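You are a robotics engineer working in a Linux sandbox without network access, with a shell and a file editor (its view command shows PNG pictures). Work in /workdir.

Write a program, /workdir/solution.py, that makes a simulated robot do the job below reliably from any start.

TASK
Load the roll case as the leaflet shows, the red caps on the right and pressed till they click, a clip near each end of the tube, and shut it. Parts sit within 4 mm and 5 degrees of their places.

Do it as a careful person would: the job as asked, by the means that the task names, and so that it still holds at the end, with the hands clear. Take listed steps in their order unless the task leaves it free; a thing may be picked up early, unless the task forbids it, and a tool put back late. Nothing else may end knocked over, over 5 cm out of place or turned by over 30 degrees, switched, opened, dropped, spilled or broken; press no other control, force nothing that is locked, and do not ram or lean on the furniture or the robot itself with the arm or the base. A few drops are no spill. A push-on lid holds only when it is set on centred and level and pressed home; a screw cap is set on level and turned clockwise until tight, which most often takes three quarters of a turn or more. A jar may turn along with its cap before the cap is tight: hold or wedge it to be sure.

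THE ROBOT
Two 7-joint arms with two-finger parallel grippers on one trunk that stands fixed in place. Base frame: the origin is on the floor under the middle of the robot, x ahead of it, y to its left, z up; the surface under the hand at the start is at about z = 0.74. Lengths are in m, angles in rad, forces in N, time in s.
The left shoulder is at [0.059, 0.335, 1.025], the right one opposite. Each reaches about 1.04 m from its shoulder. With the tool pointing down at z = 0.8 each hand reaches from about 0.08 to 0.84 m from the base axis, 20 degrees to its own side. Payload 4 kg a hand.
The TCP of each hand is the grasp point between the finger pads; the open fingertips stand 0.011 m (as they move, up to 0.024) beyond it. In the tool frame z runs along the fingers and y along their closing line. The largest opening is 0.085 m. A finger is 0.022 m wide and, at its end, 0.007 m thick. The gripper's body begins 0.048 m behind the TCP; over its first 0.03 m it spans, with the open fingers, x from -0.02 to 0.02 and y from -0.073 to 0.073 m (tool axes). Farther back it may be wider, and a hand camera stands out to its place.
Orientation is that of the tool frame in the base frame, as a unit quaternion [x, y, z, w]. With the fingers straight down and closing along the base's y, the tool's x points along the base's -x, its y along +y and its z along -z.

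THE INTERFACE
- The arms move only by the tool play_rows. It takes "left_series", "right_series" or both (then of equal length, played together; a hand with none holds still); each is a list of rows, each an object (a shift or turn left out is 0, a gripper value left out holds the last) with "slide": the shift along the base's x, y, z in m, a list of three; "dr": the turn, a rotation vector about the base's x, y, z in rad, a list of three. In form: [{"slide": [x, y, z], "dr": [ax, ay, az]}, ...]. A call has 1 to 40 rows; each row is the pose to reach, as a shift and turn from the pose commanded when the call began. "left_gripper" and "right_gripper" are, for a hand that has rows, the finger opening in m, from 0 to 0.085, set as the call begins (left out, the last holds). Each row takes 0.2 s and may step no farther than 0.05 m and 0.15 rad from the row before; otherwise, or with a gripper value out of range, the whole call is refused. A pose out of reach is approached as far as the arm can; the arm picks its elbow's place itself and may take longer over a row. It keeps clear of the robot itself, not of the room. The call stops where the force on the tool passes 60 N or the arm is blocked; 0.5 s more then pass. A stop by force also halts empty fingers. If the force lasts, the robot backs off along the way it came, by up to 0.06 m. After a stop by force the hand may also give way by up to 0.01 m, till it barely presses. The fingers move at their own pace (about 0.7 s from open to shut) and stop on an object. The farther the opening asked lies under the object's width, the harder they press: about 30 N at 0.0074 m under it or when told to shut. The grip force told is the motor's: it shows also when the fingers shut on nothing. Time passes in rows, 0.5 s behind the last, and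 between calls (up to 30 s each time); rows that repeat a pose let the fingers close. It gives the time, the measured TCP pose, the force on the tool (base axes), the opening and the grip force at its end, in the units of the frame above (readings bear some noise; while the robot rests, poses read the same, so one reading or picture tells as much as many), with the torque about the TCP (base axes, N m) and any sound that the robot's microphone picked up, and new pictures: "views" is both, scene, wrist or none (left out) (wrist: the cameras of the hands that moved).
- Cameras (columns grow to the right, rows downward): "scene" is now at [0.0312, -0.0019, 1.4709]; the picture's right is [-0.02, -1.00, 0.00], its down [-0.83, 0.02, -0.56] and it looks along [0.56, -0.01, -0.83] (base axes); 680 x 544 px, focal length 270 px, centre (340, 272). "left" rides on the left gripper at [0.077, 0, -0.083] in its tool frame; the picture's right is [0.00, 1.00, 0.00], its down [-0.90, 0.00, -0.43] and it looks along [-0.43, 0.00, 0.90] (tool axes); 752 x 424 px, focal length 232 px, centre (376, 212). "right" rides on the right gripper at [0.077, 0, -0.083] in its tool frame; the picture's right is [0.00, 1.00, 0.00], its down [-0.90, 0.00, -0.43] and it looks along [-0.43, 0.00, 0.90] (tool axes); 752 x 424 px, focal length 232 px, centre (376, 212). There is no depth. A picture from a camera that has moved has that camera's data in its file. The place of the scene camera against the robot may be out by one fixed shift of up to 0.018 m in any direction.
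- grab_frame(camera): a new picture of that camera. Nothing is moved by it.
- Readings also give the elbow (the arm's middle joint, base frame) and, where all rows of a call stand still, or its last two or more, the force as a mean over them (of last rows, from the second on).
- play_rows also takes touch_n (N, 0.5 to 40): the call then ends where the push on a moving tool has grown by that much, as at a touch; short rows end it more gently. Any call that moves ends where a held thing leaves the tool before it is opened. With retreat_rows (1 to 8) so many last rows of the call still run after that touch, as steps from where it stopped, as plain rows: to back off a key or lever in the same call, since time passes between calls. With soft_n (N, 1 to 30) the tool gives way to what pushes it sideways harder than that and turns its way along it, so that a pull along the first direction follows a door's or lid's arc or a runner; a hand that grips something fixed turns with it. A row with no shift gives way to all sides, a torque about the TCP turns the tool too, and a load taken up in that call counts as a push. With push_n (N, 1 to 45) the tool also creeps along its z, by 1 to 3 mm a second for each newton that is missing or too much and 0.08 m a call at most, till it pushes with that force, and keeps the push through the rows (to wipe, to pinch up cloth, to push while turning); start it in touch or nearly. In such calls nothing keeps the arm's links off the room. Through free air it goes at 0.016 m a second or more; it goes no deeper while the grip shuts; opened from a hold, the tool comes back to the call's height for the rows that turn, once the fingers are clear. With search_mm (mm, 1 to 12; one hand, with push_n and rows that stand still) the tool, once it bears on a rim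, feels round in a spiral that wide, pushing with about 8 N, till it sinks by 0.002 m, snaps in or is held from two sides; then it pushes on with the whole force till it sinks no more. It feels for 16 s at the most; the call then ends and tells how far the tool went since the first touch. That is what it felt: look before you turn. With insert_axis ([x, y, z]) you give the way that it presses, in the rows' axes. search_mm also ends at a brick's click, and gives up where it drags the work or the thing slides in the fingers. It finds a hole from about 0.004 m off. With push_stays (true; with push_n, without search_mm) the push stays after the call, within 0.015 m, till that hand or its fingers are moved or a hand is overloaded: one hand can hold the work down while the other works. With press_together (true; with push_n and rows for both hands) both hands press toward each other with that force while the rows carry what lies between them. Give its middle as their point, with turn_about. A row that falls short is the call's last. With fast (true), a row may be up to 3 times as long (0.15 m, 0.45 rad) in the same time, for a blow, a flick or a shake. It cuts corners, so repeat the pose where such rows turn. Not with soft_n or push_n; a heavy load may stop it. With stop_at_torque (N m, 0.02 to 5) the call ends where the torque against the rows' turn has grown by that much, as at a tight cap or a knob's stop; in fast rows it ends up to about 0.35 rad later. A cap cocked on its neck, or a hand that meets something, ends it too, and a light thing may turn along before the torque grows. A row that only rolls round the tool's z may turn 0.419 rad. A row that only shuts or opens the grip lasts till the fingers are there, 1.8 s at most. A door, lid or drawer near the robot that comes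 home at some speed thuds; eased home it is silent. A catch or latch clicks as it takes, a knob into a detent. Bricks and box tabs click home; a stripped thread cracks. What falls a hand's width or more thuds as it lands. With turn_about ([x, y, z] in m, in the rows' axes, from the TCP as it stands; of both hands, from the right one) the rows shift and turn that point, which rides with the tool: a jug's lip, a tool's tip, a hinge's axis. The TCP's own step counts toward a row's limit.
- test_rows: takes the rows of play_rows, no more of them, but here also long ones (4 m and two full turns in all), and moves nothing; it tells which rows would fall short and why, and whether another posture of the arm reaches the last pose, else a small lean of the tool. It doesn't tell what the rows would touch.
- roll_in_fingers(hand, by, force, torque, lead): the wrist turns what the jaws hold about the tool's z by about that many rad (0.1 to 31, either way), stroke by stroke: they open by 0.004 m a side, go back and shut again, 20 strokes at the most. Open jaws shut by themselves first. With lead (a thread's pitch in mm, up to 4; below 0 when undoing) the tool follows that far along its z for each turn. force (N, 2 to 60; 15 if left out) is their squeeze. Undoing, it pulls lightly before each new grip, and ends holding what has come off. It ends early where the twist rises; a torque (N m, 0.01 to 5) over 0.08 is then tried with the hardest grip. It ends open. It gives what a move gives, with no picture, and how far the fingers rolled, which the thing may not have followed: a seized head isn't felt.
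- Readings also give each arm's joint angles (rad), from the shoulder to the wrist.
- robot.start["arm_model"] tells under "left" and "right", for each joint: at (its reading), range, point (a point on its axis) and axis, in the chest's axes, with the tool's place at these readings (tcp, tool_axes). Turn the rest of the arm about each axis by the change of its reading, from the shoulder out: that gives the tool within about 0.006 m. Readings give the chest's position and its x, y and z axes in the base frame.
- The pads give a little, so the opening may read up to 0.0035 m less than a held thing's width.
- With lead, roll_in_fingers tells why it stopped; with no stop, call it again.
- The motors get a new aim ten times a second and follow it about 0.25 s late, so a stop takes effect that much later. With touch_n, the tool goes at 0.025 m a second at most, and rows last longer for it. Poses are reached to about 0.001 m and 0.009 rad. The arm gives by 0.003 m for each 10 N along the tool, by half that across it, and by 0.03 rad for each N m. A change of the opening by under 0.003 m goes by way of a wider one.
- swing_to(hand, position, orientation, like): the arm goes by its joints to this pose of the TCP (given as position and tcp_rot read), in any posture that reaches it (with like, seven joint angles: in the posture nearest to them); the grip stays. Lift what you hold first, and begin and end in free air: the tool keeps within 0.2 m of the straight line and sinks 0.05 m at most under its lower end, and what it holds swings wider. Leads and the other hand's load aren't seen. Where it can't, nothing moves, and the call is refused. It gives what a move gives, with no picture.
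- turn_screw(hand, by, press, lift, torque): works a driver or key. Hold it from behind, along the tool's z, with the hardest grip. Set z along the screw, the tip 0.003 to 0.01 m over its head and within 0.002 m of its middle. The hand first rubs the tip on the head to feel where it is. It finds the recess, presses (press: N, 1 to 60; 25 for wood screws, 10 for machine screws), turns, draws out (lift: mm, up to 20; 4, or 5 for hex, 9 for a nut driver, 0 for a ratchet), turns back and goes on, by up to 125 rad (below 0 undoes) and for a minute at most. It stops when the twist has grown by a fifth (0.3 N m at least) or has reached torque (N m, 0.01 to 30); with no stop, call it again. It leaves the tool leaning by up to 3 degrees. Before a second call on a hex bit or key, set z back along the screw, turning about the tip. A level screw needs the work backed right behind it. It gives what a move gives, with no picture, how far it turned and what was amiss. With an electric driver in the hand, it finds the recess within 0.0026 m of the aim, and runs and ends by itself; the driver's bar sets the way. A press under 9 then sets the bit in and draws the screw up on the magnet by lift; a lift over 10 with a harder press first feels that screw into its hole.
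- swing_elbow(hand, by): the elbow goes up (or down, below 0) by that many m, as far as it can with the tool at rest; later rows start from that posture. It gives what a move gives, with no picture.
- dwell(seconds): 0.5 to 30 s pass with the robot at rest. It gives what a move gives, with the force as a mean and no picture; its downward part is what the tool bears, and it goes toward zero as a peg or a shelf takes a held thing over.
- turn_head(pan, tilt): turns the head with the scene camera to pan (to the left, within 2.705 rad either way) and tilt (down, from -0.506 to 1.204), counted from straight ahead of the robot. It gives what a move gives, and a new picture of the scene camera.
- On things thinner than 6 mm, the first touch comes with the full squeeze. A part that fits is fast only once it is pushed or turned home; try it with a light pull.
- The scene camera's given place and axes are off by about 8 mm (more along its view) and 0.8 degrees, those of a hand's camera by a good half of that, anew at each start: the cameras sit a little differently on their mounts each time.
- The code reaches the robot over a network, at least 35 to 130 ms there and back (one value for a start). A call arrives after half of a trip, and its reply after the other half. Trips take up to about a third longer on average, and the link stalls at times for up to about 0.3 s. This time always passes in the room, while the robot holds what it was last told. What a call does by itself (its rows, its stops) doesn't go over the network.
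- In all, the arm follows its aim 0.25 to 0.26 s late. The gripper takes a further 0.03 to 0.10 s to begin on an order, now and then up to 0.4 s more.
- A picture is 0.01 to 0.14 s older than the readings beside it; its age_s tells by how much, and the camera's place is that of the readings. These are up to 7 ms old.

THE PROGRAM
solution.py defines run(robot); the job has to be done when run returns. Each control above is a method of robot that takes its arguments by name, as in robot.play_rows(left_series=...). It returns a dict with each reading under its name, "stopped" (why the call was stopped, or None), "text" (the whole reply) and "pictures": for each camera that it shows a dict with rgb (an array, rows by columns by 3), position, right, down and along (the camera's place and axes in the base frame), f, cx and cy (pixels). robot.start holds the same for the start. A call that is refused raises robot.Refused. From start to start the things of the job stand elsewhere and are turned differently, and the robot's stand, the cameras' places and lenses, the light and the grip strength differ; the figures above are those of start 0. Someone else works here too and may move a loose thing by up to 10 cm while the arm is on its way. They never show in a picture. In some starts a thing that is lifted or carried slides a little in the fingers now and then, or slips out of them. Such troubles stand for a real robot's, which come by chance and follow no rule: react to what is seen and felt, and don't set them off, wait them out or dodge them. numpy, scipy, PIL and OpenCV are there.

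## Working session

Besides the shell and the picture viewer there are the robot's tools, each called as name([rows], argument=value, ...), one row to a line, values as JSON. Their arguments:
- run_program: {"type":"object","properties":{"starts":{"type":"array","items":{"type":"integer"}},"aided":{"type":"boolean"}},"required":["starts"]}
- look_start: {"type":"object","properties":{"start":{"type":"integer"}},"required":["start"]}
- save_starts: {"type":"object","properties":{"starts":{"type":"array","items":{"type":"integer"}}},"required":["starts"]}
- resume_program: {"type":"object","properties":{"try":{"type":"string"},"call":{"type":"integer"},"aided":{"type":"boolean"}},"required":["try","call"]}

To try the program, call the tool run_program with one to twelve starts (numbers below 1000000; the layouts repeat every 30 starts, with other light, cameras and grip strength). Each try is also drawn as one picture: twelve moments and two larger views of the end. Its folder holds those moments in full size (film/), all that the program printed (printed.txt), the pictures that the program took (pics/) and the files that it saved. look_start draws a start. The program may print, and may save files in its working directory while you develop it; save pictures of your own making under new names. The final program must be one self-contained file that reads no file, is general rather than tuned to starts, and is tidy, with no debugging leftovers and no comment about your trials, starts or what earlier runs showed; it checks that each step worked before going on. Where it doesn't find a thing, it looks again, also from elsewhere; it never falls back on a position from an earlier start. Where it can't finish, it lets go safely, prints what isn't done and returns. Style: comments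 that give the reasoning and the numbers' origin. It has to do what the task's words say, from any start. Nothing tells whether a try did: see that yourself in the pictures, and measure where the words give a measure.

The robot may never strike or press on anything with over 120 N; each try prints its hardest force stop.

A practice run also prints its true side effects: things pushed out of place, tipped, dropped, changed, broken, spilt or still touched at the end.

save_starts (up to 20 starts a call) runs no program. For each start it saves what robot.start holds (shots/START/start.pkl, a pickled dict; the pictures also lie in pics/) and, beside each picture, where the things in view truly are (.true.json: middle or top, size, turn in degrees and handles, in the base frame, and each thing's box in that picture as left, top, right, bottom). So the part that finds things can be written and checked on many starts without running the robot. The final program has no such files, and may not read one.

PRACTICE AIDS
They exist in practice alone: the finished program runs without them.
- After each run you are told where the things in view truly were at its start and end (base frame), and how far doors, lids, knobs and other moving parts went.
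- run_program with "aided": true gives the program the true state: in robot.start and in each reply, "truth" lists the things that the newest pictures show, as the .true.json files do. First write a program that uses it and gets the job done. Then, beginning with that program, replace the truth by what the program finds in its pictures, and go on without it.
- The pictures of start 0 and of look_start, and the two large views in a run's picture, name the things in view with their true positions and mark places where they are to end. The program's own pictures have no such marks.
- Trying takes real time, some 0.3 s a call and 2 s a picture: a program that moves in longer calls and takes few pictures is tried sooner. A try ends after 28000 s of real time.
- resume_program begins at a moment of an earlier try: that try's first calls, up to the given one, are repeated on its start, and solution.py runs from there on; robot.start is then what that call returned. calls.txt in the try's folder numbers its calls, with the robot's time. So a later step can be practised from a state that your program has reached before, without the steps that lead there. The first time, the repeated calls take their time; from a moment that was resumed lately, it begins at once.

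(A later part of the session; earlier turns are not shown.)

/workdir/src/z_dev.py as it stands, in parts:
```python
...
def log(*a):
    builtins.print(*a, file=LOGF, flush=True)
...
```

run_program(starts=[6,68,74,87], aided=true)

```text
start 6: the program ran to its end; ended at 683 s after 540 calls; force stops 0; side effects: wd spindle2 is still touched; picture: runs/031_start6/film.png
truly, at the start (base frame, m): roll case middle [0.534, -0.045, 0.774], turned -94.0 degrees; clear film roll middle [0.5, 0.25, 0.762], turned -90.0 degrees; aluminium foil roll middle [0.5, 0.18, 0.762], turned -90.0 degrees; parchment roll middle [0.5, 0.32, 0.763], turned -90.0 degrees; roll spindle middle [0.523, -0.319, 0.764], turned -101.0 degrees; roll spindle middle [0.513, -0.366, 0.764], turned -101.0 degrees; roll spindle middle [0.504, -0.414, 0.764], turned -101.0 degrees; guide tube middle [0.495, -0.461, 0.764], turned -101.0 degrees; guide clip middle [0.344, 0.106, 0.755], turned 6.0 degrees; guide clip middle [0.344, -0.028, 0.759], turned -86.0 degrees; spindle cap middle [0.347, -0.078, 0.754], turned 94.0 degrees; spindle cap middle [0.35, -0.126, 0.754], turned 94.0 degrees; spindle cap middle [0.334, -0.179, 0.754], turned 168.0 degrees; spindle tray middle [0.509, -0.39, 0.752], turned -101.0 degrees; roll case lid middle [0.692, -0.055, 0.917], turned to 112.0 degrees (shut 0.0, open 112.0); roll tray middle [0.5, 0.25, 0.745], turned -90.0 degrees
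truly, at the end (base frame, m): roll case middle [0.534, -0.045, 0.774], turned -94.0 degrees; clear film roll middle [0.5, 0.25, 0.762], turned -90.0 degrees; aluminium foil roll middle [0.555, -0.047, 0.776], turned -4.0 degrees; parchment roll middle [0.613, -0.051, 0.777], turned -3.0 degrees; roll spindle middle [0.613, -0.052, 0.784], turned 176.0 degrees; roll spindle middle [0.44, -0.112, 0.806], turned -177.0 degrees; roll spindle middle [0.325, -0.647, 1.183], turned -29.0 degrees; guide tube middle [0.495, -0.46, 0.764], turned -101.0 degrees; guide clip middle [0.344, 0.106, 0.755], turned 6.0 degrees; guide clip middle [0.344, -0.028, 0.759], turned -86.0 degrees; spindle cap middle [0.347, -0.078, 0.754], turned 94.0 degrees; spindle cap middle [0.35, -0.126, 0.754], turned 94.0 degrees; spindle cap middle [0.334, -0.179, 0.754], turned 168.0 degrees; red tea towel middle [0.408, -0.802, 0.758]; blue dish cloth middle [0.64, -0.797, 0.759]; spindle tray middle [0.509, -0.389, 0.752], turned -101.0 degrees
truly, parts that move: roll case lid turns from 0 (shut) to 112 (open) degrees: 112 at the start, 112 to 112 on the way, 112 at the end
the roll spindle is not seen in the left hand
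row 1 steps farther than a row can; nothing moved
no roll spindle is in sight
Not done: thread its spindle; push it home; lay the clear film roll in; thread its spindle; push it home; cap the spindle of the parchment roll; cap the spindle of the aluminium foil roll; cap the spindle of the clear film roll; centre the rolls; put the clips on the tube and lay it in; set the clips' places; shut the lid

start 68: the program ran to its end; ended at 1410 s after 1124 calls; force stops 0; side effects: none; picture: runs/031_start68/film.png
truly, at the start (base frame, m): roll case middle [0.631, -0.024, 0.774], turned -102.0 degrees; clear film roll middle [0.533, 0.284, 0.762], turned -90.0 degrees; aluminium foil roll middle [0.533, 0.214, 0.762], turned -90.0 degrees; parchment roll middle [0.534, 0.354, 0.763], turned -90.0 degrees; roll spindle middle [0.569, -0.263, 0.764], turned -91.0 degrees; roll spindle middle [0.568, -0.311, 0.764], turned -91.0 degrees; roll spindle middle [0.568, -0.359, 0.764], turned -91.0 degrees; guide tube middle [0.567, -0.407, 0.764], turned -91.0 degrees; guide clip middle [0.399, 0.128, 0.755], turned -104.0 degrees; guide clip middle [0.414, 0.007, 0.759], turned -92.0 degrees; spindle cap middle [0.412, -0.043, 0.754], turned 88.0 degrees; spindle cap middle [0.41, -0.091, 0.754], turned 88.0 degrees; spindle cap middle [0.347, -0.176, 0.75], turned -135.0 degrees; roll tray middle [0.533, 0.284, 0.745], turned -90.0 degrees; spindle tray middle [0.568, -0.334, 0.752], turned -91.0 degrees; fittings tray middle [0.412, -0.043, 0.745], turned -92.0 degrees
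truly, at the end (base frame, m): roll case middle [0.631, -0.024, 0.774], turned -102.0 degrees; clear film roll middle [0.595, -0.015, 0.777], turned -12.0 degrees; aluminium foil roll middle [0.652, -0.028, 0.777], turned -12.0 degrees; parchment roll middle [0.71, -0.037, 0.776], turned -12.0 degrees; roll spindle middle [0.709, -0.04, 0.784], turned 168.0 degrees; roll spindle middle [0.652, -0.028, 0.784], turned 168.0 degrees; roll spindle middle [0.595, -0.016, 0.784], turned 168.0 degrees; guide tube middle [0.544, -0.005, 0.792], turned 168.0 degrees; guide clip middle [0.52, -0.118, 0.791], turned 168.0 degrees; guide clip middle [0.568, 0.108, 0.791], turned -13.0 degrees; spindle cap middle [0.558, -0.185, 0.784], turned 168.0 degrees; spindle cap middle [0.616, -0.197, 0.784], turned -12.0 degrees; spindle cap middle [0.673, -0.209, 0.784], turned -12.0 degrees; red tea towel middle [0.458, -0.752, 0.758]; blue dish cloth middle [0.69, -0.747, 0.759]
truly, parts that move: roll case lid turns from 0 (shut) to 112 (open) degrees: 112 at the start, -0 to 112 on the way, -0 at the end
the guide tube is not seen in the right hand

start 74: the program ran to its end; ended at 1308 s after 1062 calls; force stops 0; side effects: none; picture: runs/031_start74/film.png
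truly, at the start (base frame, m): roll case middle [0.626, 0.025, 0.774], turned -102.0 degrees; clear film roll middle [0.572, 0.342, 0.762], turned -89.0 degrees; aluminium foil roll middle [0.573, 0.272, 0.762], turned -89.0 degrees; parchment roll middle [0.571, 0.412, 0.763], turned -89.0 degrees; roll spindle middle [0.551, -0.216, 0.764], turned -91.0 degrees; roll spindle middle [0.55, -0.264, 0.764], turned -91.0 degrees; roll spindle middle [0.549, -0.312, 0.764], turned -91.0 degrees; guide tube middle [0.547, -0.36, 0.764], turned -91.0 degrees; guide clip middle [0.361, 0.18, 0.755], turned 28.0 degrees; guide clip middle [0.431, 0.057, 0.759], turned -150.0 degrees; spindle cap middle [0.408, 0.012, 0.754], turned 91.0 degrees; spindle cap middle [0.409, -0.036, 0.754], turned 91.0 degrees; spindle cap middle [0.34, -0.101, 0.75], turned 89.0 degrees; spindle tray middle [0.549, -0.287, 0.752], turned -91.0 degrees; roll tray middle [0.572, 0.342, 0.745], turned -89.0 degrees; roll case lid middle [0.781, -0.009, 0.917], turned to 112.0 degrees (shut 0.0, open 112.0)
truly, at the end (base frame, m): roll case middle [0.626, 0.025, 0.774], turned -102.0 degrees; clear film roll middle [0.591, 0.035, 0.776], turned -12.0 degrees; aluminium foil roll middle [0.648, 0.022, 0.777], turned -12.0 degrees; parchment roll middle [0.704, 0.007, 0.776], turned -12.0 degrees; roll spindle middle [0.704, 0.009, 0.784], turned 168.0 degrees; roll spindle middle [0.647, 0.022, 0.784], turned 168.0 degrees; roll spindle middle [0.59, 0.034, 0.784], turned 168.0 degrees; guide tube middle [0.539, 0.045, 0.792], turned 168.0 degrees; guide clip middle [0.515, -0.066, 0.791], turned 168.0 degrees; guide clip middle [0.564, 0.157, 0.791], turned 168.0 degrees; spindle cap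 middle [0.553, -0.135, 0.784], turned -13.0 degrees; spindle cap middle [0.61, -0.147, 0.784], turned -12.0 degrees; spindle cap middle [0.667, -0.16, 0.784], turned 168.0 degrees; red tea towel middle [0.458, -0.702, 0.758]; blue dish cloth middle [0.69, -0.697, 0.759]
truly, parts that move: roll case lid turns from 0 (shut) to 112 (open) degrees: 112 at the start, -0 to 112 on the way, -0 at the end

start 87: the program ran to its end; ended at 2046 s after 1582 calls; force stops 0; side effects: none; picture: runs/031_start87/film.png
truly, at the start (base frame, m): roll case middle [0.522, 0.037, 0.774], turned -80.0 degrees; clear film roll middle [0.431, 0.347, 0.762], turned -88.0 degrees; aluminium foil roll middle [0.433, 0.277, 0.762], turned -88.0 degrees; parchment roll middle [0.428, 0.417, 0.763], turned -88.0 degrees; roll spindle middle [0.454, -0.197, 0.764], turned -91.0 degrees; roll spindle middle [0.453, -0.245, 0.764], turned -91.0 degrees; roll spindle middle [0.451, -0.293, 0.764], turned -91.0 degrees; guide tube middle [0.45, -0.341, 0.764], turned -91.0 degrees; guide clip middle [0.322, 0.195, 0.75], turned 179.0 degrees; guide clip middle [0.319, 0.114, 0.759], turned -164.0 degrees; spindle cap middle [0.305, 0.03, 0.754], turned 90.0 degrees; spindle cap middle [0.305, -0.018, 0.754], turned 90.0 degrees; spindle cap middle [0.253, -0.12, 0.75], turned -150.0 degrees; roll case lid middle [0.678, 0.063, 0.917], turned to 112.0 degrees (shut 0.0, open 112.0); spindle tray middle [0.452, -0.269, 0.752], turned -91.0 degrees; roll tray middle [0.431, 0.347, 0.745], turned -88.0 degrees
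truly, at the end (base frame, m): roll case middle [0.522, 0.037, 0.774], turned -81.0 degrees; clear film roll middle [0.485, 0.031, 0.777], turned 9.0 degrees; aluminium foil roll middle [0.542, 0.041, 0.777], turned 9.0 degrees; parchment roll middle [0.6, 0.052, 0.777], turned 9.0 degrees; roll spindle middle [0.6, 0.051, 0.784], turned -171.0 degrees; roll spindle middle [0.543, 0.041, 0.784], turned -171.0 degrees; roll spindle middle [0.485, 0.032, 0.784], turned -171.0 degrees; guide tube middle [0.452, -0.345, 0.764], turned -91.0 degrees; guide clip middle [0.312, 0.192, 0.75], turned -179.0 degrees; guide clip middle [0.319, 0.114, 0.759], turned -164.0 degrees; spindle cap middle [0.513, -0.139, 0.784], turned 7.0 degrees; spindle cap middle [0.571, -0.13, 0.784], turned -168.0 degrees; spindle cap middle [0.628, -0.12, 0.784], turned -171.0 degrees; red tea towel middle [0.358, -0.702, 0.758]; blue dish cloth middle [0.59, -0.697, 0.759]; roll tray middle [0.431, 0.347, 0.745], turned -88.0 degrees
truly, parts that move: roll case lid turns from 0 (shut) to 112 (open) degrees: 112 at the start, 112 to 112 on the way, 112 at the end
out of the left hand's reach
out of the left hand's reach
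out of the left hand's reach
out of the left hand's reach
out of the left hand's reach
out of the left hand's reach
out of the left hand's reach
out of the left hand's reach
out of the left hand's reach
out of the left hand's reach
out of the left hand's reach
out of the left hand's reach
Not done: put the clips on the tube and lay it in; set the clips' places; shut the lid
```

```bash
cd /workdir; cat > dev/seg.sh <<'E'
#!/bin/bash
# seg.sh RUN/START from-call to-call : compact log between calls
awk -v a=$2 -v b=$3 '{ if (match($0,/^[lr] #[0-9]+/)) n=substr($0,4,RLENGTH-3)+0; if (n>=a && n<=b) print }' /workdir/runs/${1/\//_start}/log.txt | sed -E "s/, /,/g; s/  +/ /g; ${Q:-s/ q\[[^]]*\]//;} s/\. / /g; s/stopped in row ([0-9]+) \([a-z]+ hand\): the force on the tool changed.*/TOUCH/" | cut -c1-${4:-140}
E
chmod +x dev/seg.sh; grep -nE "^STEP|^!!|REFUSED" runs/031_start6/log.txt | cut -c1-100
```

```text
69:STEP lay_roll parchment roll 79.0 # 74
133:STEP thread_spindle parchment roll 79.0 # 136
225:STEP push_spindle parchment roll 79.0 # 229
247:STEP lay_roll aluminium foil roll 21.0 # 249
306:STEP thread_spindle aluminium foil roll 21.0 # 306
364:!! the roll spindle is not seen in the left hand
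365:STEP withdraw left # 366
373:STEP withdraw right # 373
386:STEP thread_spindle aluminium foil roll 21.0 # 384
467:REFUSED play_rows row 1 steps farther than a row can; nothing moved
468:!! row 1 steps farther than a row can; nothing moved
469:STEP withdraw left # 466
479:STEP withdraw right # 475
491:STEP thread_spindle aluminium foil roll 21.0 # 484
540:!! no roll spindle is in sight
541:STEP withdraw left # 538
543:STEP withdraw right # 539
545:!! Not done: thread its spindle; push it home; lay the clear film roll in; thread its spindle; p
```

View /workdir/runs/031_start6/film.png

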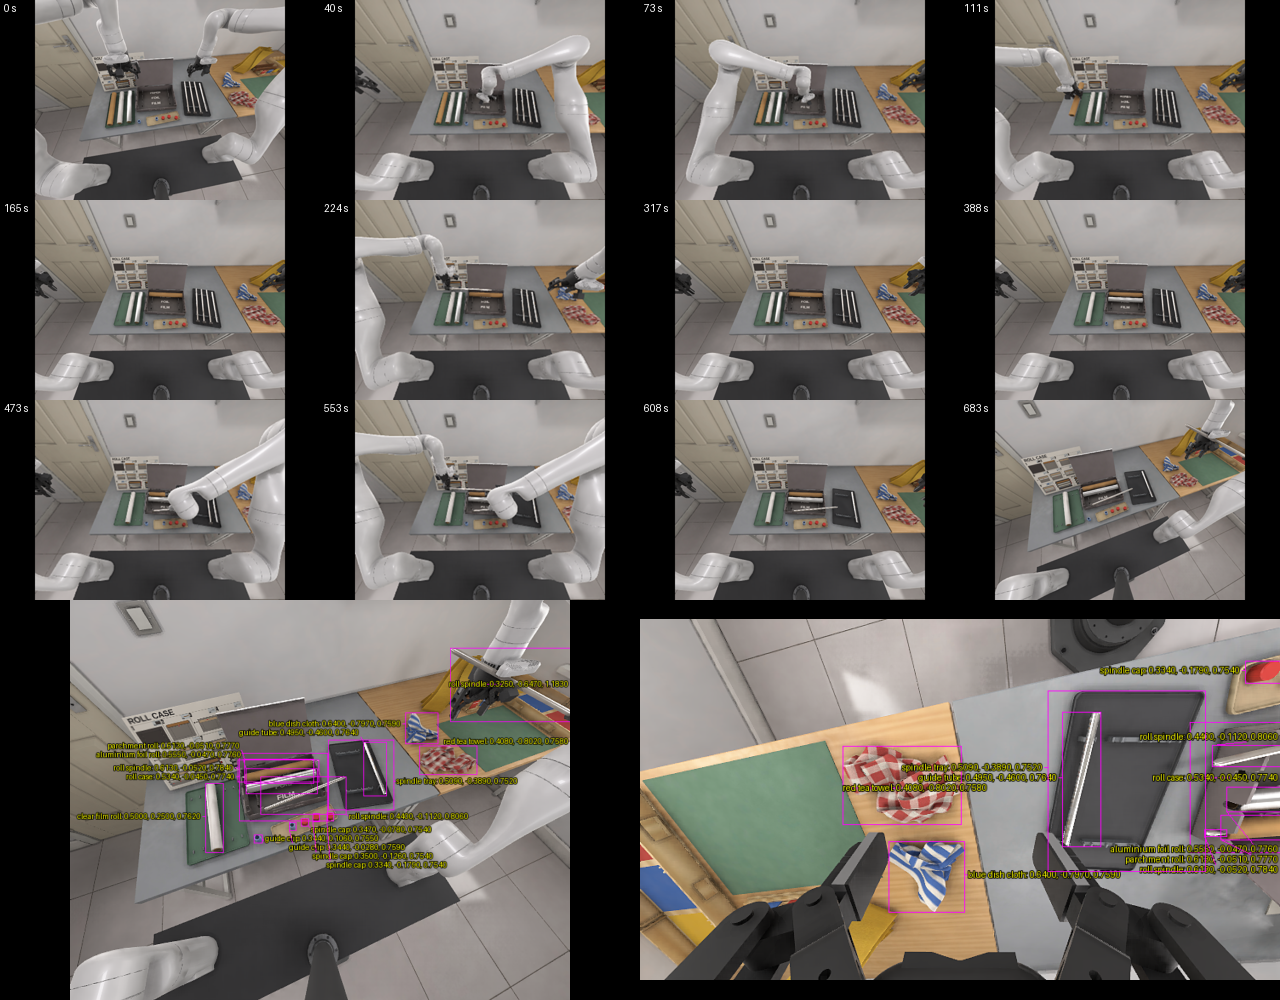

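```bash
cd /workdir; dev/seg.sh 031/6 344 374 200; echo ...; dev/seg.sh 031/6 440 476 200
```

```text
l #344 436.3 [ 369 -328 808.] F[-0.1,0.0,0.1] g25.5 s39
 pic 41 left confirm
l #346 438.2 [ 367 -334 779.] F[0.4,0.0,-0.8] g25.5 s38
l #347 439.2 [ 367 -334 779.] F[-1.1,-0.1,0.6] g11.4 s37
l #348 440.5 [ 369 -329 898.] F[0.0,0.7,-0.5] g11.4 s40 HOLD spindle [149.9 0.6 15.4] t90
l #349 442.3 [ 354 -298 898.] F[-0.5,-0.3,-1.4] g11.4 s42 HOLD spindle [149.3 -0.4 15.8] t86
l #350 444.0 [ 340 -268 897.] F[0.1,-0.1,-1.1] g11.4 s46 HOLD spindle [149.5 -0.2 16 ] t90
l #351 446.4 [408 -54 909.] F[0.6,0.1,-0.4] g11.4 s42 HOLD spindle [149.4 0.2 18.6] t91
l #352 448.5 [460 116 920.] F[0.0,-1.1,-1.3] g11.4 s41 HOLD spindle [148.8 0.3 27.8] t95
l #353 449.7 [498 244 925.] F[2.3,-0.4,-0.4] g11.4 s41 HOLD spindle [148.6 0.3 36.6] t98
l #354 450.7 [569 238 925.] F[1.2,0.4,0.1] g11.4 s44 HOLD spindle [147.8 -0.4 36.7] t98
r #356 452.2 [ 404 -433 1060.] F[0.4,-0.2,0.5] g84.7 s49
r #357 453.2 [ 407 -348 1055.] F[-0.3,-0.1,-0.5] g84.7 s35
r #358 454.0 [ 408 -306 1052.] F[-0.4,0.6,-0.4] g84.7 s26
r #359 swing_elbow 455.4 [ 409 -306 1053.] F[0.1,-0.1,0.8] g84.7 s45
r #360 456.3 [ 409 -264 1050.] F[0.3,-0.7,1.2] g84.7 s34
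r #361 457.0 [ 410 -222 1048.] F[-0.3,0.2,1.0] g84.7 s21
r #362 swing_elbow 458.7 [ 411 -221 1048.] F[-0.9,0.0,0.9] g84.7 s48
r #363 459.8 [ 415 -138 1043.] F[-0.2,0.7,-0.6] g84.7 s25
r #364 swing_elbow 461.4 [ 415 -139 1043.] F[0.4,0.7,0.4] g84.7 s48
r #365 462.8 [463 -56 999.] F[0.0,0.2,-0.4] g84.7 s45
 pic 42 right heldrod
!! the roll spindle is not seen in the left hand
STEP withdraw left # 366
l #367 465.4 [438 30 896.] F[18.6,46.3,-20.6] g11.4 s43 left hand out of reach,approached as far as the arm can: row 9 (row 9: the arm would meet the other arm; short by 0.014 m and 0.0 rad)
l #368 466.4 [439 36 895.] F[3.8,5.3,-0.7] g11.4 s43 left hand out of reach,approached as far as the arm can: row 1 (row 1: the arm would meet the other arm; short by 0.036 m and 0.0 rad) TOUCH
l #369 467.3 [439 36 895.] F[3.3,6.7,-1.5] g20.6 s43 heard: thud
l #370 469.1 [424 207 974.] F[-0.5,0.0,0.7] g20.6 s39
l #371 470.2 [ 416 338 1006.] F[0.6,-0.1,0.1] g20.6 s39
l #372 471.4 [ 406 468 1038.] F[0.1,-0.6,0.3] g20.6 s45
l #373 472.6 [ 398 598 1071.] F[-0.3,-0.3,0.0] g20.6 s54
STEP withdraw right # 373
r #374 473.4 [ 446 -108 991.] F[-0.1,-0.2,-0.2] g84.7 s44
...
r #440 swing_elbow 552.0 [ 398 -188 1034.] F[-0.3,0.1,-0.4] g84.7 s47
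r #441 553.4 [ 447 -106 991.] F[-0.8,0.8,-0.9] g84.7 s40
 pic 49 right heldrod
SEE held roll spindle [147.9 0 14.8] [149.4 -0 15.1] tilt 0.9 err [ 0.5 0.3 -1.3]
r #443 554.9 [ 436 -190 1003.] F[0.4,0.3,-0.3] g84.7 s43
r #444 555.9 [ 427 -274 1013.] F[0.6,0.8,0.3] g84.7 s58
r #445 556.7 [ 422 -315 1018.] F[0.3,0.1,0.7] g84.7 s68
r #446 557.4 [ 416 -358 1023.] F[0.8,-0.1,-1.2] g84.7 s76
r #447 swing_elbow 559.2 [ 416 -357 1023.] F[-0.3,0.1,-0.1] g84.7 s46
r #448 560.4 [ 406 -443 1033.] F[0.7,0.4,0.1] g84.7 s61
r #449 561.6 [ 392 -568 1052.] F[-0.3,0.6,0.6] g84.7 s72
r #450 swing_elbow 563.0 [ 392 -567 1051.] F[-0.8,-0.1,0.6] g84.7 s45
r #451 564.0 [ 382 -650 1061.] F[-0.1,-1.0,0.2] g84.7 s66
l #453 565.5 [565 409 904.] F[-0.1,0.7,0.3] g11.2 s40 HOLD spindle [149.2 0.4 16.5] t94
l #454 566.4 [565 450 897.] F[0.2,-1.2,-0.5] g11.2 s40 HOLD spindle [148.9 0.1 16.5] t95
 pic 50 scene checkcase
SEE fitcase 0 [0 0.] 0.0 0.724
SEE fitcase 112 [-0.3 0.2] 0.0 0.725
l #456 571.5 [585 449 839.] F[-0.1,0.3,-1.0] g11.2 s39 HOLD spindle [148.9 0.4 16.8] t95
r #457 572.9 [ 411 -511 1006.] F[-0.5,-1.1,-0.1] g46.0 s52
r #458 574.1 [ 434 -407 965.] F[0.9,0.8,-0.1] g46.0 s42
r #459 575.3 [ 456 -303 924.] F[-0.8,0.8,-0.8] g46.0 s26
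r #460 swing_elbow 576.8 [ 456 -303 924.] F[-0.1,-0.2,0.1] g46.0 s47
r #461 578.2 [ 478 -199 883.] F[-1.6,1.1,0.6] g46.0 s21
r #462 swing_elbow 580.1 [ 478 -199 884.] F[0.3,1.5,1.5] g46.0 s47
r #463 581.2 [ 493 -130 855.] F[-0.2,0.3,-0.1] g46.0 s32
r #464 swing_elbow 582.6 [ 494 -130 855.] F[0.4,-0.6,-0.1] g46.0 s46
r #465 583.6 [ 514 -131 809.] F[0.1,0.7,0.0] g46.0 s48
REFUSED play_rows row 1 steps farther than a row can; nothing moved
!! row 1 steps farther than a row can; nothing moved
STEP withdraw left # 466
l #467 587.6 [417 2 909.] F[3.8,9.8,-2.0] g29.1 s39 left hand out of reach,approached as far as the arm can: row 17 (row 17: the arm would meet the other arm; short by 0.035 m and 0.0 rad)
l #468 589.1 [420 2 899.] F[4.5,2.6,0.8] g26.1 s38 TOUCH
l #469 590.5 [420 2 899.] F[-0.6,0.6,0.2] g35.7 s38
l #470 592.1 [411 173 969.] F[-0.6,0.7,-0.2] g35.7 s33
l #471 593.2 [ 406 301 1000.] F[0.4,-0.7,-0.1] g35.7 s32
l #472 swing_elbow 594.6 [407 301 999.] F[0.2,-0.3,0.1] g35.7 s48
l #473 595.6 [ 404 385 1019.] F[0.4,0.3,0.4] g35.7 s55
l #474 596.9 [ 401 514 1050.] F[-0.3,0.8,0.6] g35.7 s64
l #475 597.9 [ 398 598 1069.] F[0.2,0.2,-0.5] g35.7 s69
STEP withdraw right # 475
r #476 598.8 [ 514 -136 807.] F[0.3,-0.1,-0.2] g54.8 s47
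```

```bash
cd /workdir; wc -l src/*.py; cat build.sh; cat src/a_base.py src/b_parts.py src/c_hand.py
```

```text
   78 src/a_base.py
   59 src/b_parts.py
  208 src/c_hand.py
   63 src/d1_picture.py
  108 src/d2_case.py
  112 src/d3_rods.py
   85 src/d4_fittings.py
  242 src/d5_sight.py
  145 src/d_aided.py
  450 src/e_job.py
   94 src/z_dev.py
   23 src/z_exp.py
    7 src/z_resume.py
 1674 total
#!/bin/bash
# build.sh [extra trailer files]
cd /workdir/src; cat a_base.py b_parts.py c_hand.py d1_picture.py d2_case.py d3_rods.py d4_fittings.py d5_sight.py e_job.py "$@" > ../solution.py
python -m pyflakes ../solution.py 2>/dev/null; python -c "import ast;ast.parse(open('/workdir/solution.py').read())"
import math

import cv2
import numpy as np
from scipy import ndimage, optimize
from scipy.spatial.transform import Rotation

# Lengths are in mm and angles in degrees, except where the robot is spoken to.
TABLE = 740.0
X, Y, Z = np.eye(3)
DOWN = np.diag([-1.0, 1.0, -1.0])       # fingers straight down, closing along the base's y


class Trouble(Exception):
    """A step did not work out. It may be tried again."""


def vec(*values):
    return np.array(values, float)


def norm(v):
    return float(np.linalg.norm(v))


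def unit(v):
    return v / norm(v)


def spin(vector):
    """Rotation matrix of a rotation vector in degrees."""
    return Rotation.from_rotvec(np.radians(vector)).as_matrix()


def spin_of(matrix):
    return np.degrees(Rotation.from_matrix(matrix).as_rotvec())


def heading(v):
    return math.degrees(math.atan2(v[1], v[0]))


def across(axis, lean=0.0):
    """Tool axes for gripping a rod from above: x along it, then rolled round it by lean."""
    z = spin(axis * lean) @ unit(axis * axis[2] - Z)
    return np.column_stack([axis, np.cross(z, axis), z])


def round_about(distance, a, b):
    """Shifts to try one after another: none, then this far to six sides in the plane of a and b."""
    return [0 * a] + [distance * (a * math.cos(t) + b * math.sin(t)) for t in np.radians((0, 180, 60, 240, 120, 300))]


class Pose:
    """A frame: origin p and axes R (as columns)."""

    def __init__(self, p, R):
        self.p, self.R = np.asarray(p, float), R

    def at(self, *xyz):
        return self.p + self.R @ vec(*xyz)

    def world(self, points):
        return self.p + np.asarray(points) @ self.R.T

    def local(self, points):
        return (np.asarray(points) - self.p) @ self.R

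    def moved(self, shift):
        return Pose(self.p + shift, self.R)

    def back(self, distance):
        return self.moved(-distance * self.R[:, 2])


def placing(offset, point, R):
    """The tool pose with axes R that brings a spot given in tool axes to a point."""
    return Pose(point - R @ offset, R)


# ---------------------------------------------------------------- the parts
# The case's frame: origin on the table under its middle, x to the hinge, y to the left.

WALL, RIM = 162.0, 68.0                 # outer face and top of the side walls, 5 mm thick
SLOT_Z, CRADLE_Z = 44.0, 36.0           # axis of a spindle in its slots, of a roll in its cradle
POCKET_X, POCKET_Z = -90.0, 51.5        # axis of the tube in its pockets
HINGE, LID, LID_OPEN = vec(112, 0, 68), 227.0, 112.0
CLIP_Y = 113.0                          # the clips' middles in the leaflet's view from above
HEAD = 14.0                             # length of a spindle's head
FINGER = 23.0                           # nearly shut fingertips stand this far beyond the TCP


class Kind:
    """A sort of part. All are cylinders."""

    def __init__(self, name, width, length):
        self.name, self.width, self.length = name, width, length


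PAPER = Kind("parchment roll", 38, 300)
FOIL = Kind("aluminium foil roll", 37, 300)
FILM = Kind("clear film roll", 37, 300)
SPINDLE = Kind("roll spindle", 12, 356)
TUBE = Kind("guide tube", 14, 310)
CAP = Kind("spindle cap", 26, 20)
CLIP = Kind("guide clip", 21.5, 30)
LANES = ((PAPER, 79.0), (FOIL, 21.0), (FILM, -37.0))    # the leaflet's order, and x of the slots


class Part:
    """A cylinder's middle and axis. The axis points to a spindle's tip and a cap's mouth.
    The score tells how clearly it was seen."""

    def __init__(self, kind, p, axis, score=0.0):
        self.kind, self.p, self.axis, self.score = kind, p, axis, score

    def end(self, side=1):
        return self.p + self.axis * side * self.kind.length / 2

    def within(self, frame):
        return Part(self.kind, frame.local(self.p), self.axis @ frame.R)

    def out_of(self, frame):
        return Part(self.kind, frame.world(self.p), frame.R @ self.axis)

    def toward(self, direction):
        return Part(self.kind, self.p, self.axis * (1 if self.axis @ direction >= 0 else -1), self.score)

    def gripped(self, tool):
        """The part in tool axes, once the flat pads have centred and squared it."""
        return Part(self.kind, tool.local(self.p) * (1, 0, 1), unit(self.axis @ tool.R * (1, 0, 1)))


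def carrying(held, p, axis, lean):
    """The tool pose that gives a part held as `held` (tool axes) the middle p and this axis."""
    in_tool = np.column_stack([held.axis, Y, np.cross(held.axis, Y)])
    return placing(held.p, p, across(axis, lean) @ in_tool.T)


# ---------------------------------------------------------------- the arms

POSTURE = vec(-1.5, 0.65, -1.3, 1.4, 0.6, 1.6, 1.5)     # joint angles of either arm when parked


class Hand:
    """One arm with its gripper and camera."""

    def __init__(self, robot, side, reading):
        self.robot, self.side, self.reading = robot, side, reading
        self.sign = 1 if side == "left" else -1
        self.shoulder = vec(59, 335 * self.sign, 1025)
        self.rest = vec(400, 600 * self.sign, 1070)     # out of the other arm's way and the head's sight
        self.aim = self.pose                # where the tool was last asked to be
        self.mount = np.zeros(6)            # the camera's error on its mount
        self.heard = ""
        self.trail = []                     # while it holds something: its way since the grip

    @property
    def pose(self):
        return Pose(1000 * np.array(self.reading[self.side + "_position"]),
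                    Rotation.from_quat(self.reading[self.side + "_tcp_rot"]).as_matrix())

    @property
    def gap(self):
        return 1000 * self.reading[self.side + "_finger_gap"]

    @property
    def force(self):
        return np.array(self.reading[self.side + "_ft_force"])

    @property
    def parked(self):
        return norm(self.aim.p - self.rest) < 5

    def split(self, R):
        """R as (lean, yaw). The last joint allows about 30 degrees of yaw one way and 300
        the other, mirrored between the arms, so the yaw is counted within that range."""
        axis = np.cross(-Z, R[:, 2])
        lean = axis / max(norm(axis), 1e-9) * math.degrees(math.atan2(norm(axis), -R[2, 2]))
        yaw = heading((spin(-lean) @ R @ DOWN)[:, 0])
        return np.append(lean, self.sign * ((self.sign * yaw + 45) % 360 - 45))

    def path(self, way, step, about):
        """Poses row by row through the waypoints; the spot `about` (tool axes) goes straight."""
        poses, last = [], self.aim
        for goal in way:
            a, b = self.split(last.R), self.split(goal.R)
            p, q = last.world(about), goal.world(about)
            angle = math.radians(norm(b[:3] - a[:3]) + abs(b[3] - a[3]))
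            count = math.ceil(max(1, angle / 0.14 - 0.02, (norm(q - p) + angle * norm(about)) / step))
            for share in np.arange(1, count + 1) / count:
                c = a + (b - a) * share
                pose = placing(about, p + (q - p) * share, spin(c[:3]) @ spin(Z * c[3]) @ DOWN)
                poses.append(self.drawn_in(pose, max(200, self.stretch(last), self.stretch(goal))))
            last = goal
        return poses

    def series(self, poses, origin):
        rows, last = [], np.zeros(3)
        for pose in poses:
            turn = spin_of(pose.R @ origin.R.T)
            if norm(turn - last) > 180:     # past half a turn the vector has flipped
                turn -= 360 * unit(turn)
            rows.append({"slide": ((pose.p - origin.p) / 1000).tolist(), "dr": np.radians(turn).tolist()})
            last = turn
        return {self.side + "_series": rows}

    def play(self, poses, origin, **options):
        """One call of rows. Tells whether it ran to its end."""
        reply = self.robot.play_rows(**self.series(poses, origin), **options)
        self.reading.update(reply)
        self.heard += " ".join(line for line in reply["text"].splitlines() if line.startswith("heard"))
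        stop = reply["stopped"] or ""
        if stop or "out of reach" in reply["text"]:
            self.aim = self.pose
            if "as much as was asked" not in stop:
                raise Trouble(f"the {self.side} hand stopped short: {stop or 'out of reach'}")
        if self.trail and self.gap < 4:
            raise Trouble(f"the {self.side} hand has lost what it held")
        return not stop

    def go(self, *way, grip=None, step=45, touch=None, hold=0, about=np.zeros(3)):
        """Move through the waypoints. False if a touch (in N) ended the move early."""
        poses = self.path(way, step, about)
        poses += poses[-1:] * hold
        options = {} if touch is None else {"touch_n": touch}
        if grip is not None:
            options[self.side + "_gripper"] = grip / 1000
        for first in range(0, len(poses), 20):      # 20 rows keep a call's turn under 180 degrees
            rows = poses[first:first + 20]
            if not self.play(rows, self.aim, **options):
                return False
            self.aim = rows[-1]
            if self.trail:
                self.trail += rows
        return True

    def grip(self, opening):
        self.go(self.aim, grip=opening)
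        self.trail = [] if opening else [self.aim]

    def settle(self, about=np.zeros(3), within=0.8):
        """Friction in the joints leaves the tool a few mm off; ask again for what is missing.
        The correction stays in force for the moves that follow."""
        for _ in range(4):
            if norm(self.aim.world(about) - self.pose.world(about)) < within:
                break
            self.play([self.aim] * 2, self.pose)

    def stretch(self, pose):
        """How far the wrist, 310 mm behind the TCP, is from the middle of its range (mm).
        It can be 245 to 735 mm from the shoulder."""
        return abs(norm(pose.back(310).p - self.shoulder) - 490)

    def drawn_in(self, pose, limit=200):
        """The pose, shifted level toward the shoulder if the arm would be stretched too far."""
        out = pose.back(310).p - self.shoulder
        allowed = math.sqrt(max((490 + limit) ** 2 - out[2] ** 2, 0))
        return pose.moved(-unit(out * vec(1, 1, 0)) * max(0.0, norm(out[:2]) - allowed))

    def can(self, *way):
        """Whether the arm can follow the waypoints from where it is."""
        if any(self.stretch(pose) > 232 for pose in way):
            return False
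        poses = self.path(way, 150, np.zeros(3))
        poses = [poses[k] for k in np.unique(np.linspace(0, len(poses) - 1, 40).round().astype(int))]
        reply = self.robot.test_rows(**self.series(poses, self.aim))
        return not reply.get(self.side + " hand would fall short")

    def choose(self, ways):
        """The first of several lists of waypoints that the arm can follow."""
        ways = list(ways)
        for way in ways:
            if self.can(*way):
                return way
        self.park()                         # which also sets the arm's posture right
        for way in ways:
            if self.can(*way):
                return way
        raise Trouble(f"out of the {self.side} hand's reach")

    def rise(self, height=TABLE + 190):
        """The pose straight above the present one at which it is safe to travel."""
        return self.aim.moved(Z * max(0.0, height - self.aim.p[2]))

    def swivel(self):
        """How far the elbow is swung outward from its highest place (degrees), and how far
        that place is above the middle of the elbow's circle (mm)."""
        line = unit(self.pose.back(310).p - self.shoulder)
        out = unit(np.cross(Z, line))
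        up = np.cross(line, out)
        elbow = 1000 * np.array(self.reading[self.side + "_elbow"]) - self.shoulder
        return (math.degrees(math.atan2(elbow @ out * self.sign, elbow @ up)),
                math.hypot(elbow @ out, elbow @ up) * up[2])

    def trim_elbow(self):
        """Rows let the elbow drift. Over the top, the shoulder or the wrist turns inside out
        and runs into its stops later, so the elbow is kept some 45 degrees outward."""
        angle, height = self.swivel()
        if 3 < angle < 33 or angle > 70 and self.aim.R[2, 2] < -0.8:
            by = height * (math.cos(math.radians(47)) - math.cos(math.radians(angle)))
            self.reading.update(self.robot.swing_elbow(hand=self.side, by=by / 1000))

    def travel(self, *way, grip=None):
        """A long move through free air. The elbow drifts about as far as the arm turns round the
        shoulder, so it is trimmed every 20 degrees of that, or every six rows."""
        def bearing(pose):
            return heading(pose.back(310).p - self.shoulder)

        poses = self.path(way, 45, np.zeros(3))
        while poses:
            count = 1
            while count < min(6, len(poses)) and abs(bearing(poses[count]) - bearing(self.aim)) < 20:
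                count += 1
            self.trim_elbow()
            self.go(*poses[:count], grip=grip, step=48)
            del poses[:count]
        self.trim_elbow()

    def swing_home(self):
        """Go to the resting place by the joints, which sets the arm's posture right."""
        for yaw in (135, 45, 225):
            pose = Pose(self.rest, spin(Z * yaw * self.sign) @ DOWN)
            try:
                self.reading.update(self.robot.swing_to(
                    hand=self.side, position=(pose.p / 1000).tolist(), like=POSTURE.tolist(),
                    orientation=Rotation.from_matrix(pose.R).as_quat().tolist()))
            except self.robot.Refused:
                continue
            self.aim = pose
            return

    def park(self):
        if self.swivel()[0] < 3 and self.aim.p[0] < 400:    # rows cannot bring the elbow back over the top
            self.go(self.rise(1020))
            self.swing_home()
        if not self.parked:
            yaw = np.clip(self.sign * self.split(self.aim.R)[3], 0, 230) * self.sign
            try:
                self.travel(self.rise(), Pose(self.rest, spin(Z * yaw) @ DOWN))
            except Trouble:
                pass                        # a joint is at its end; the swing gets round that
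        angles = np.array(self.reading[self.side + "_joint angles"])
        if abs(angles - POSTURE)[:6].max() > 0.9 or angles[6] < -2 or not self.parked:
            self.swing_home()
```

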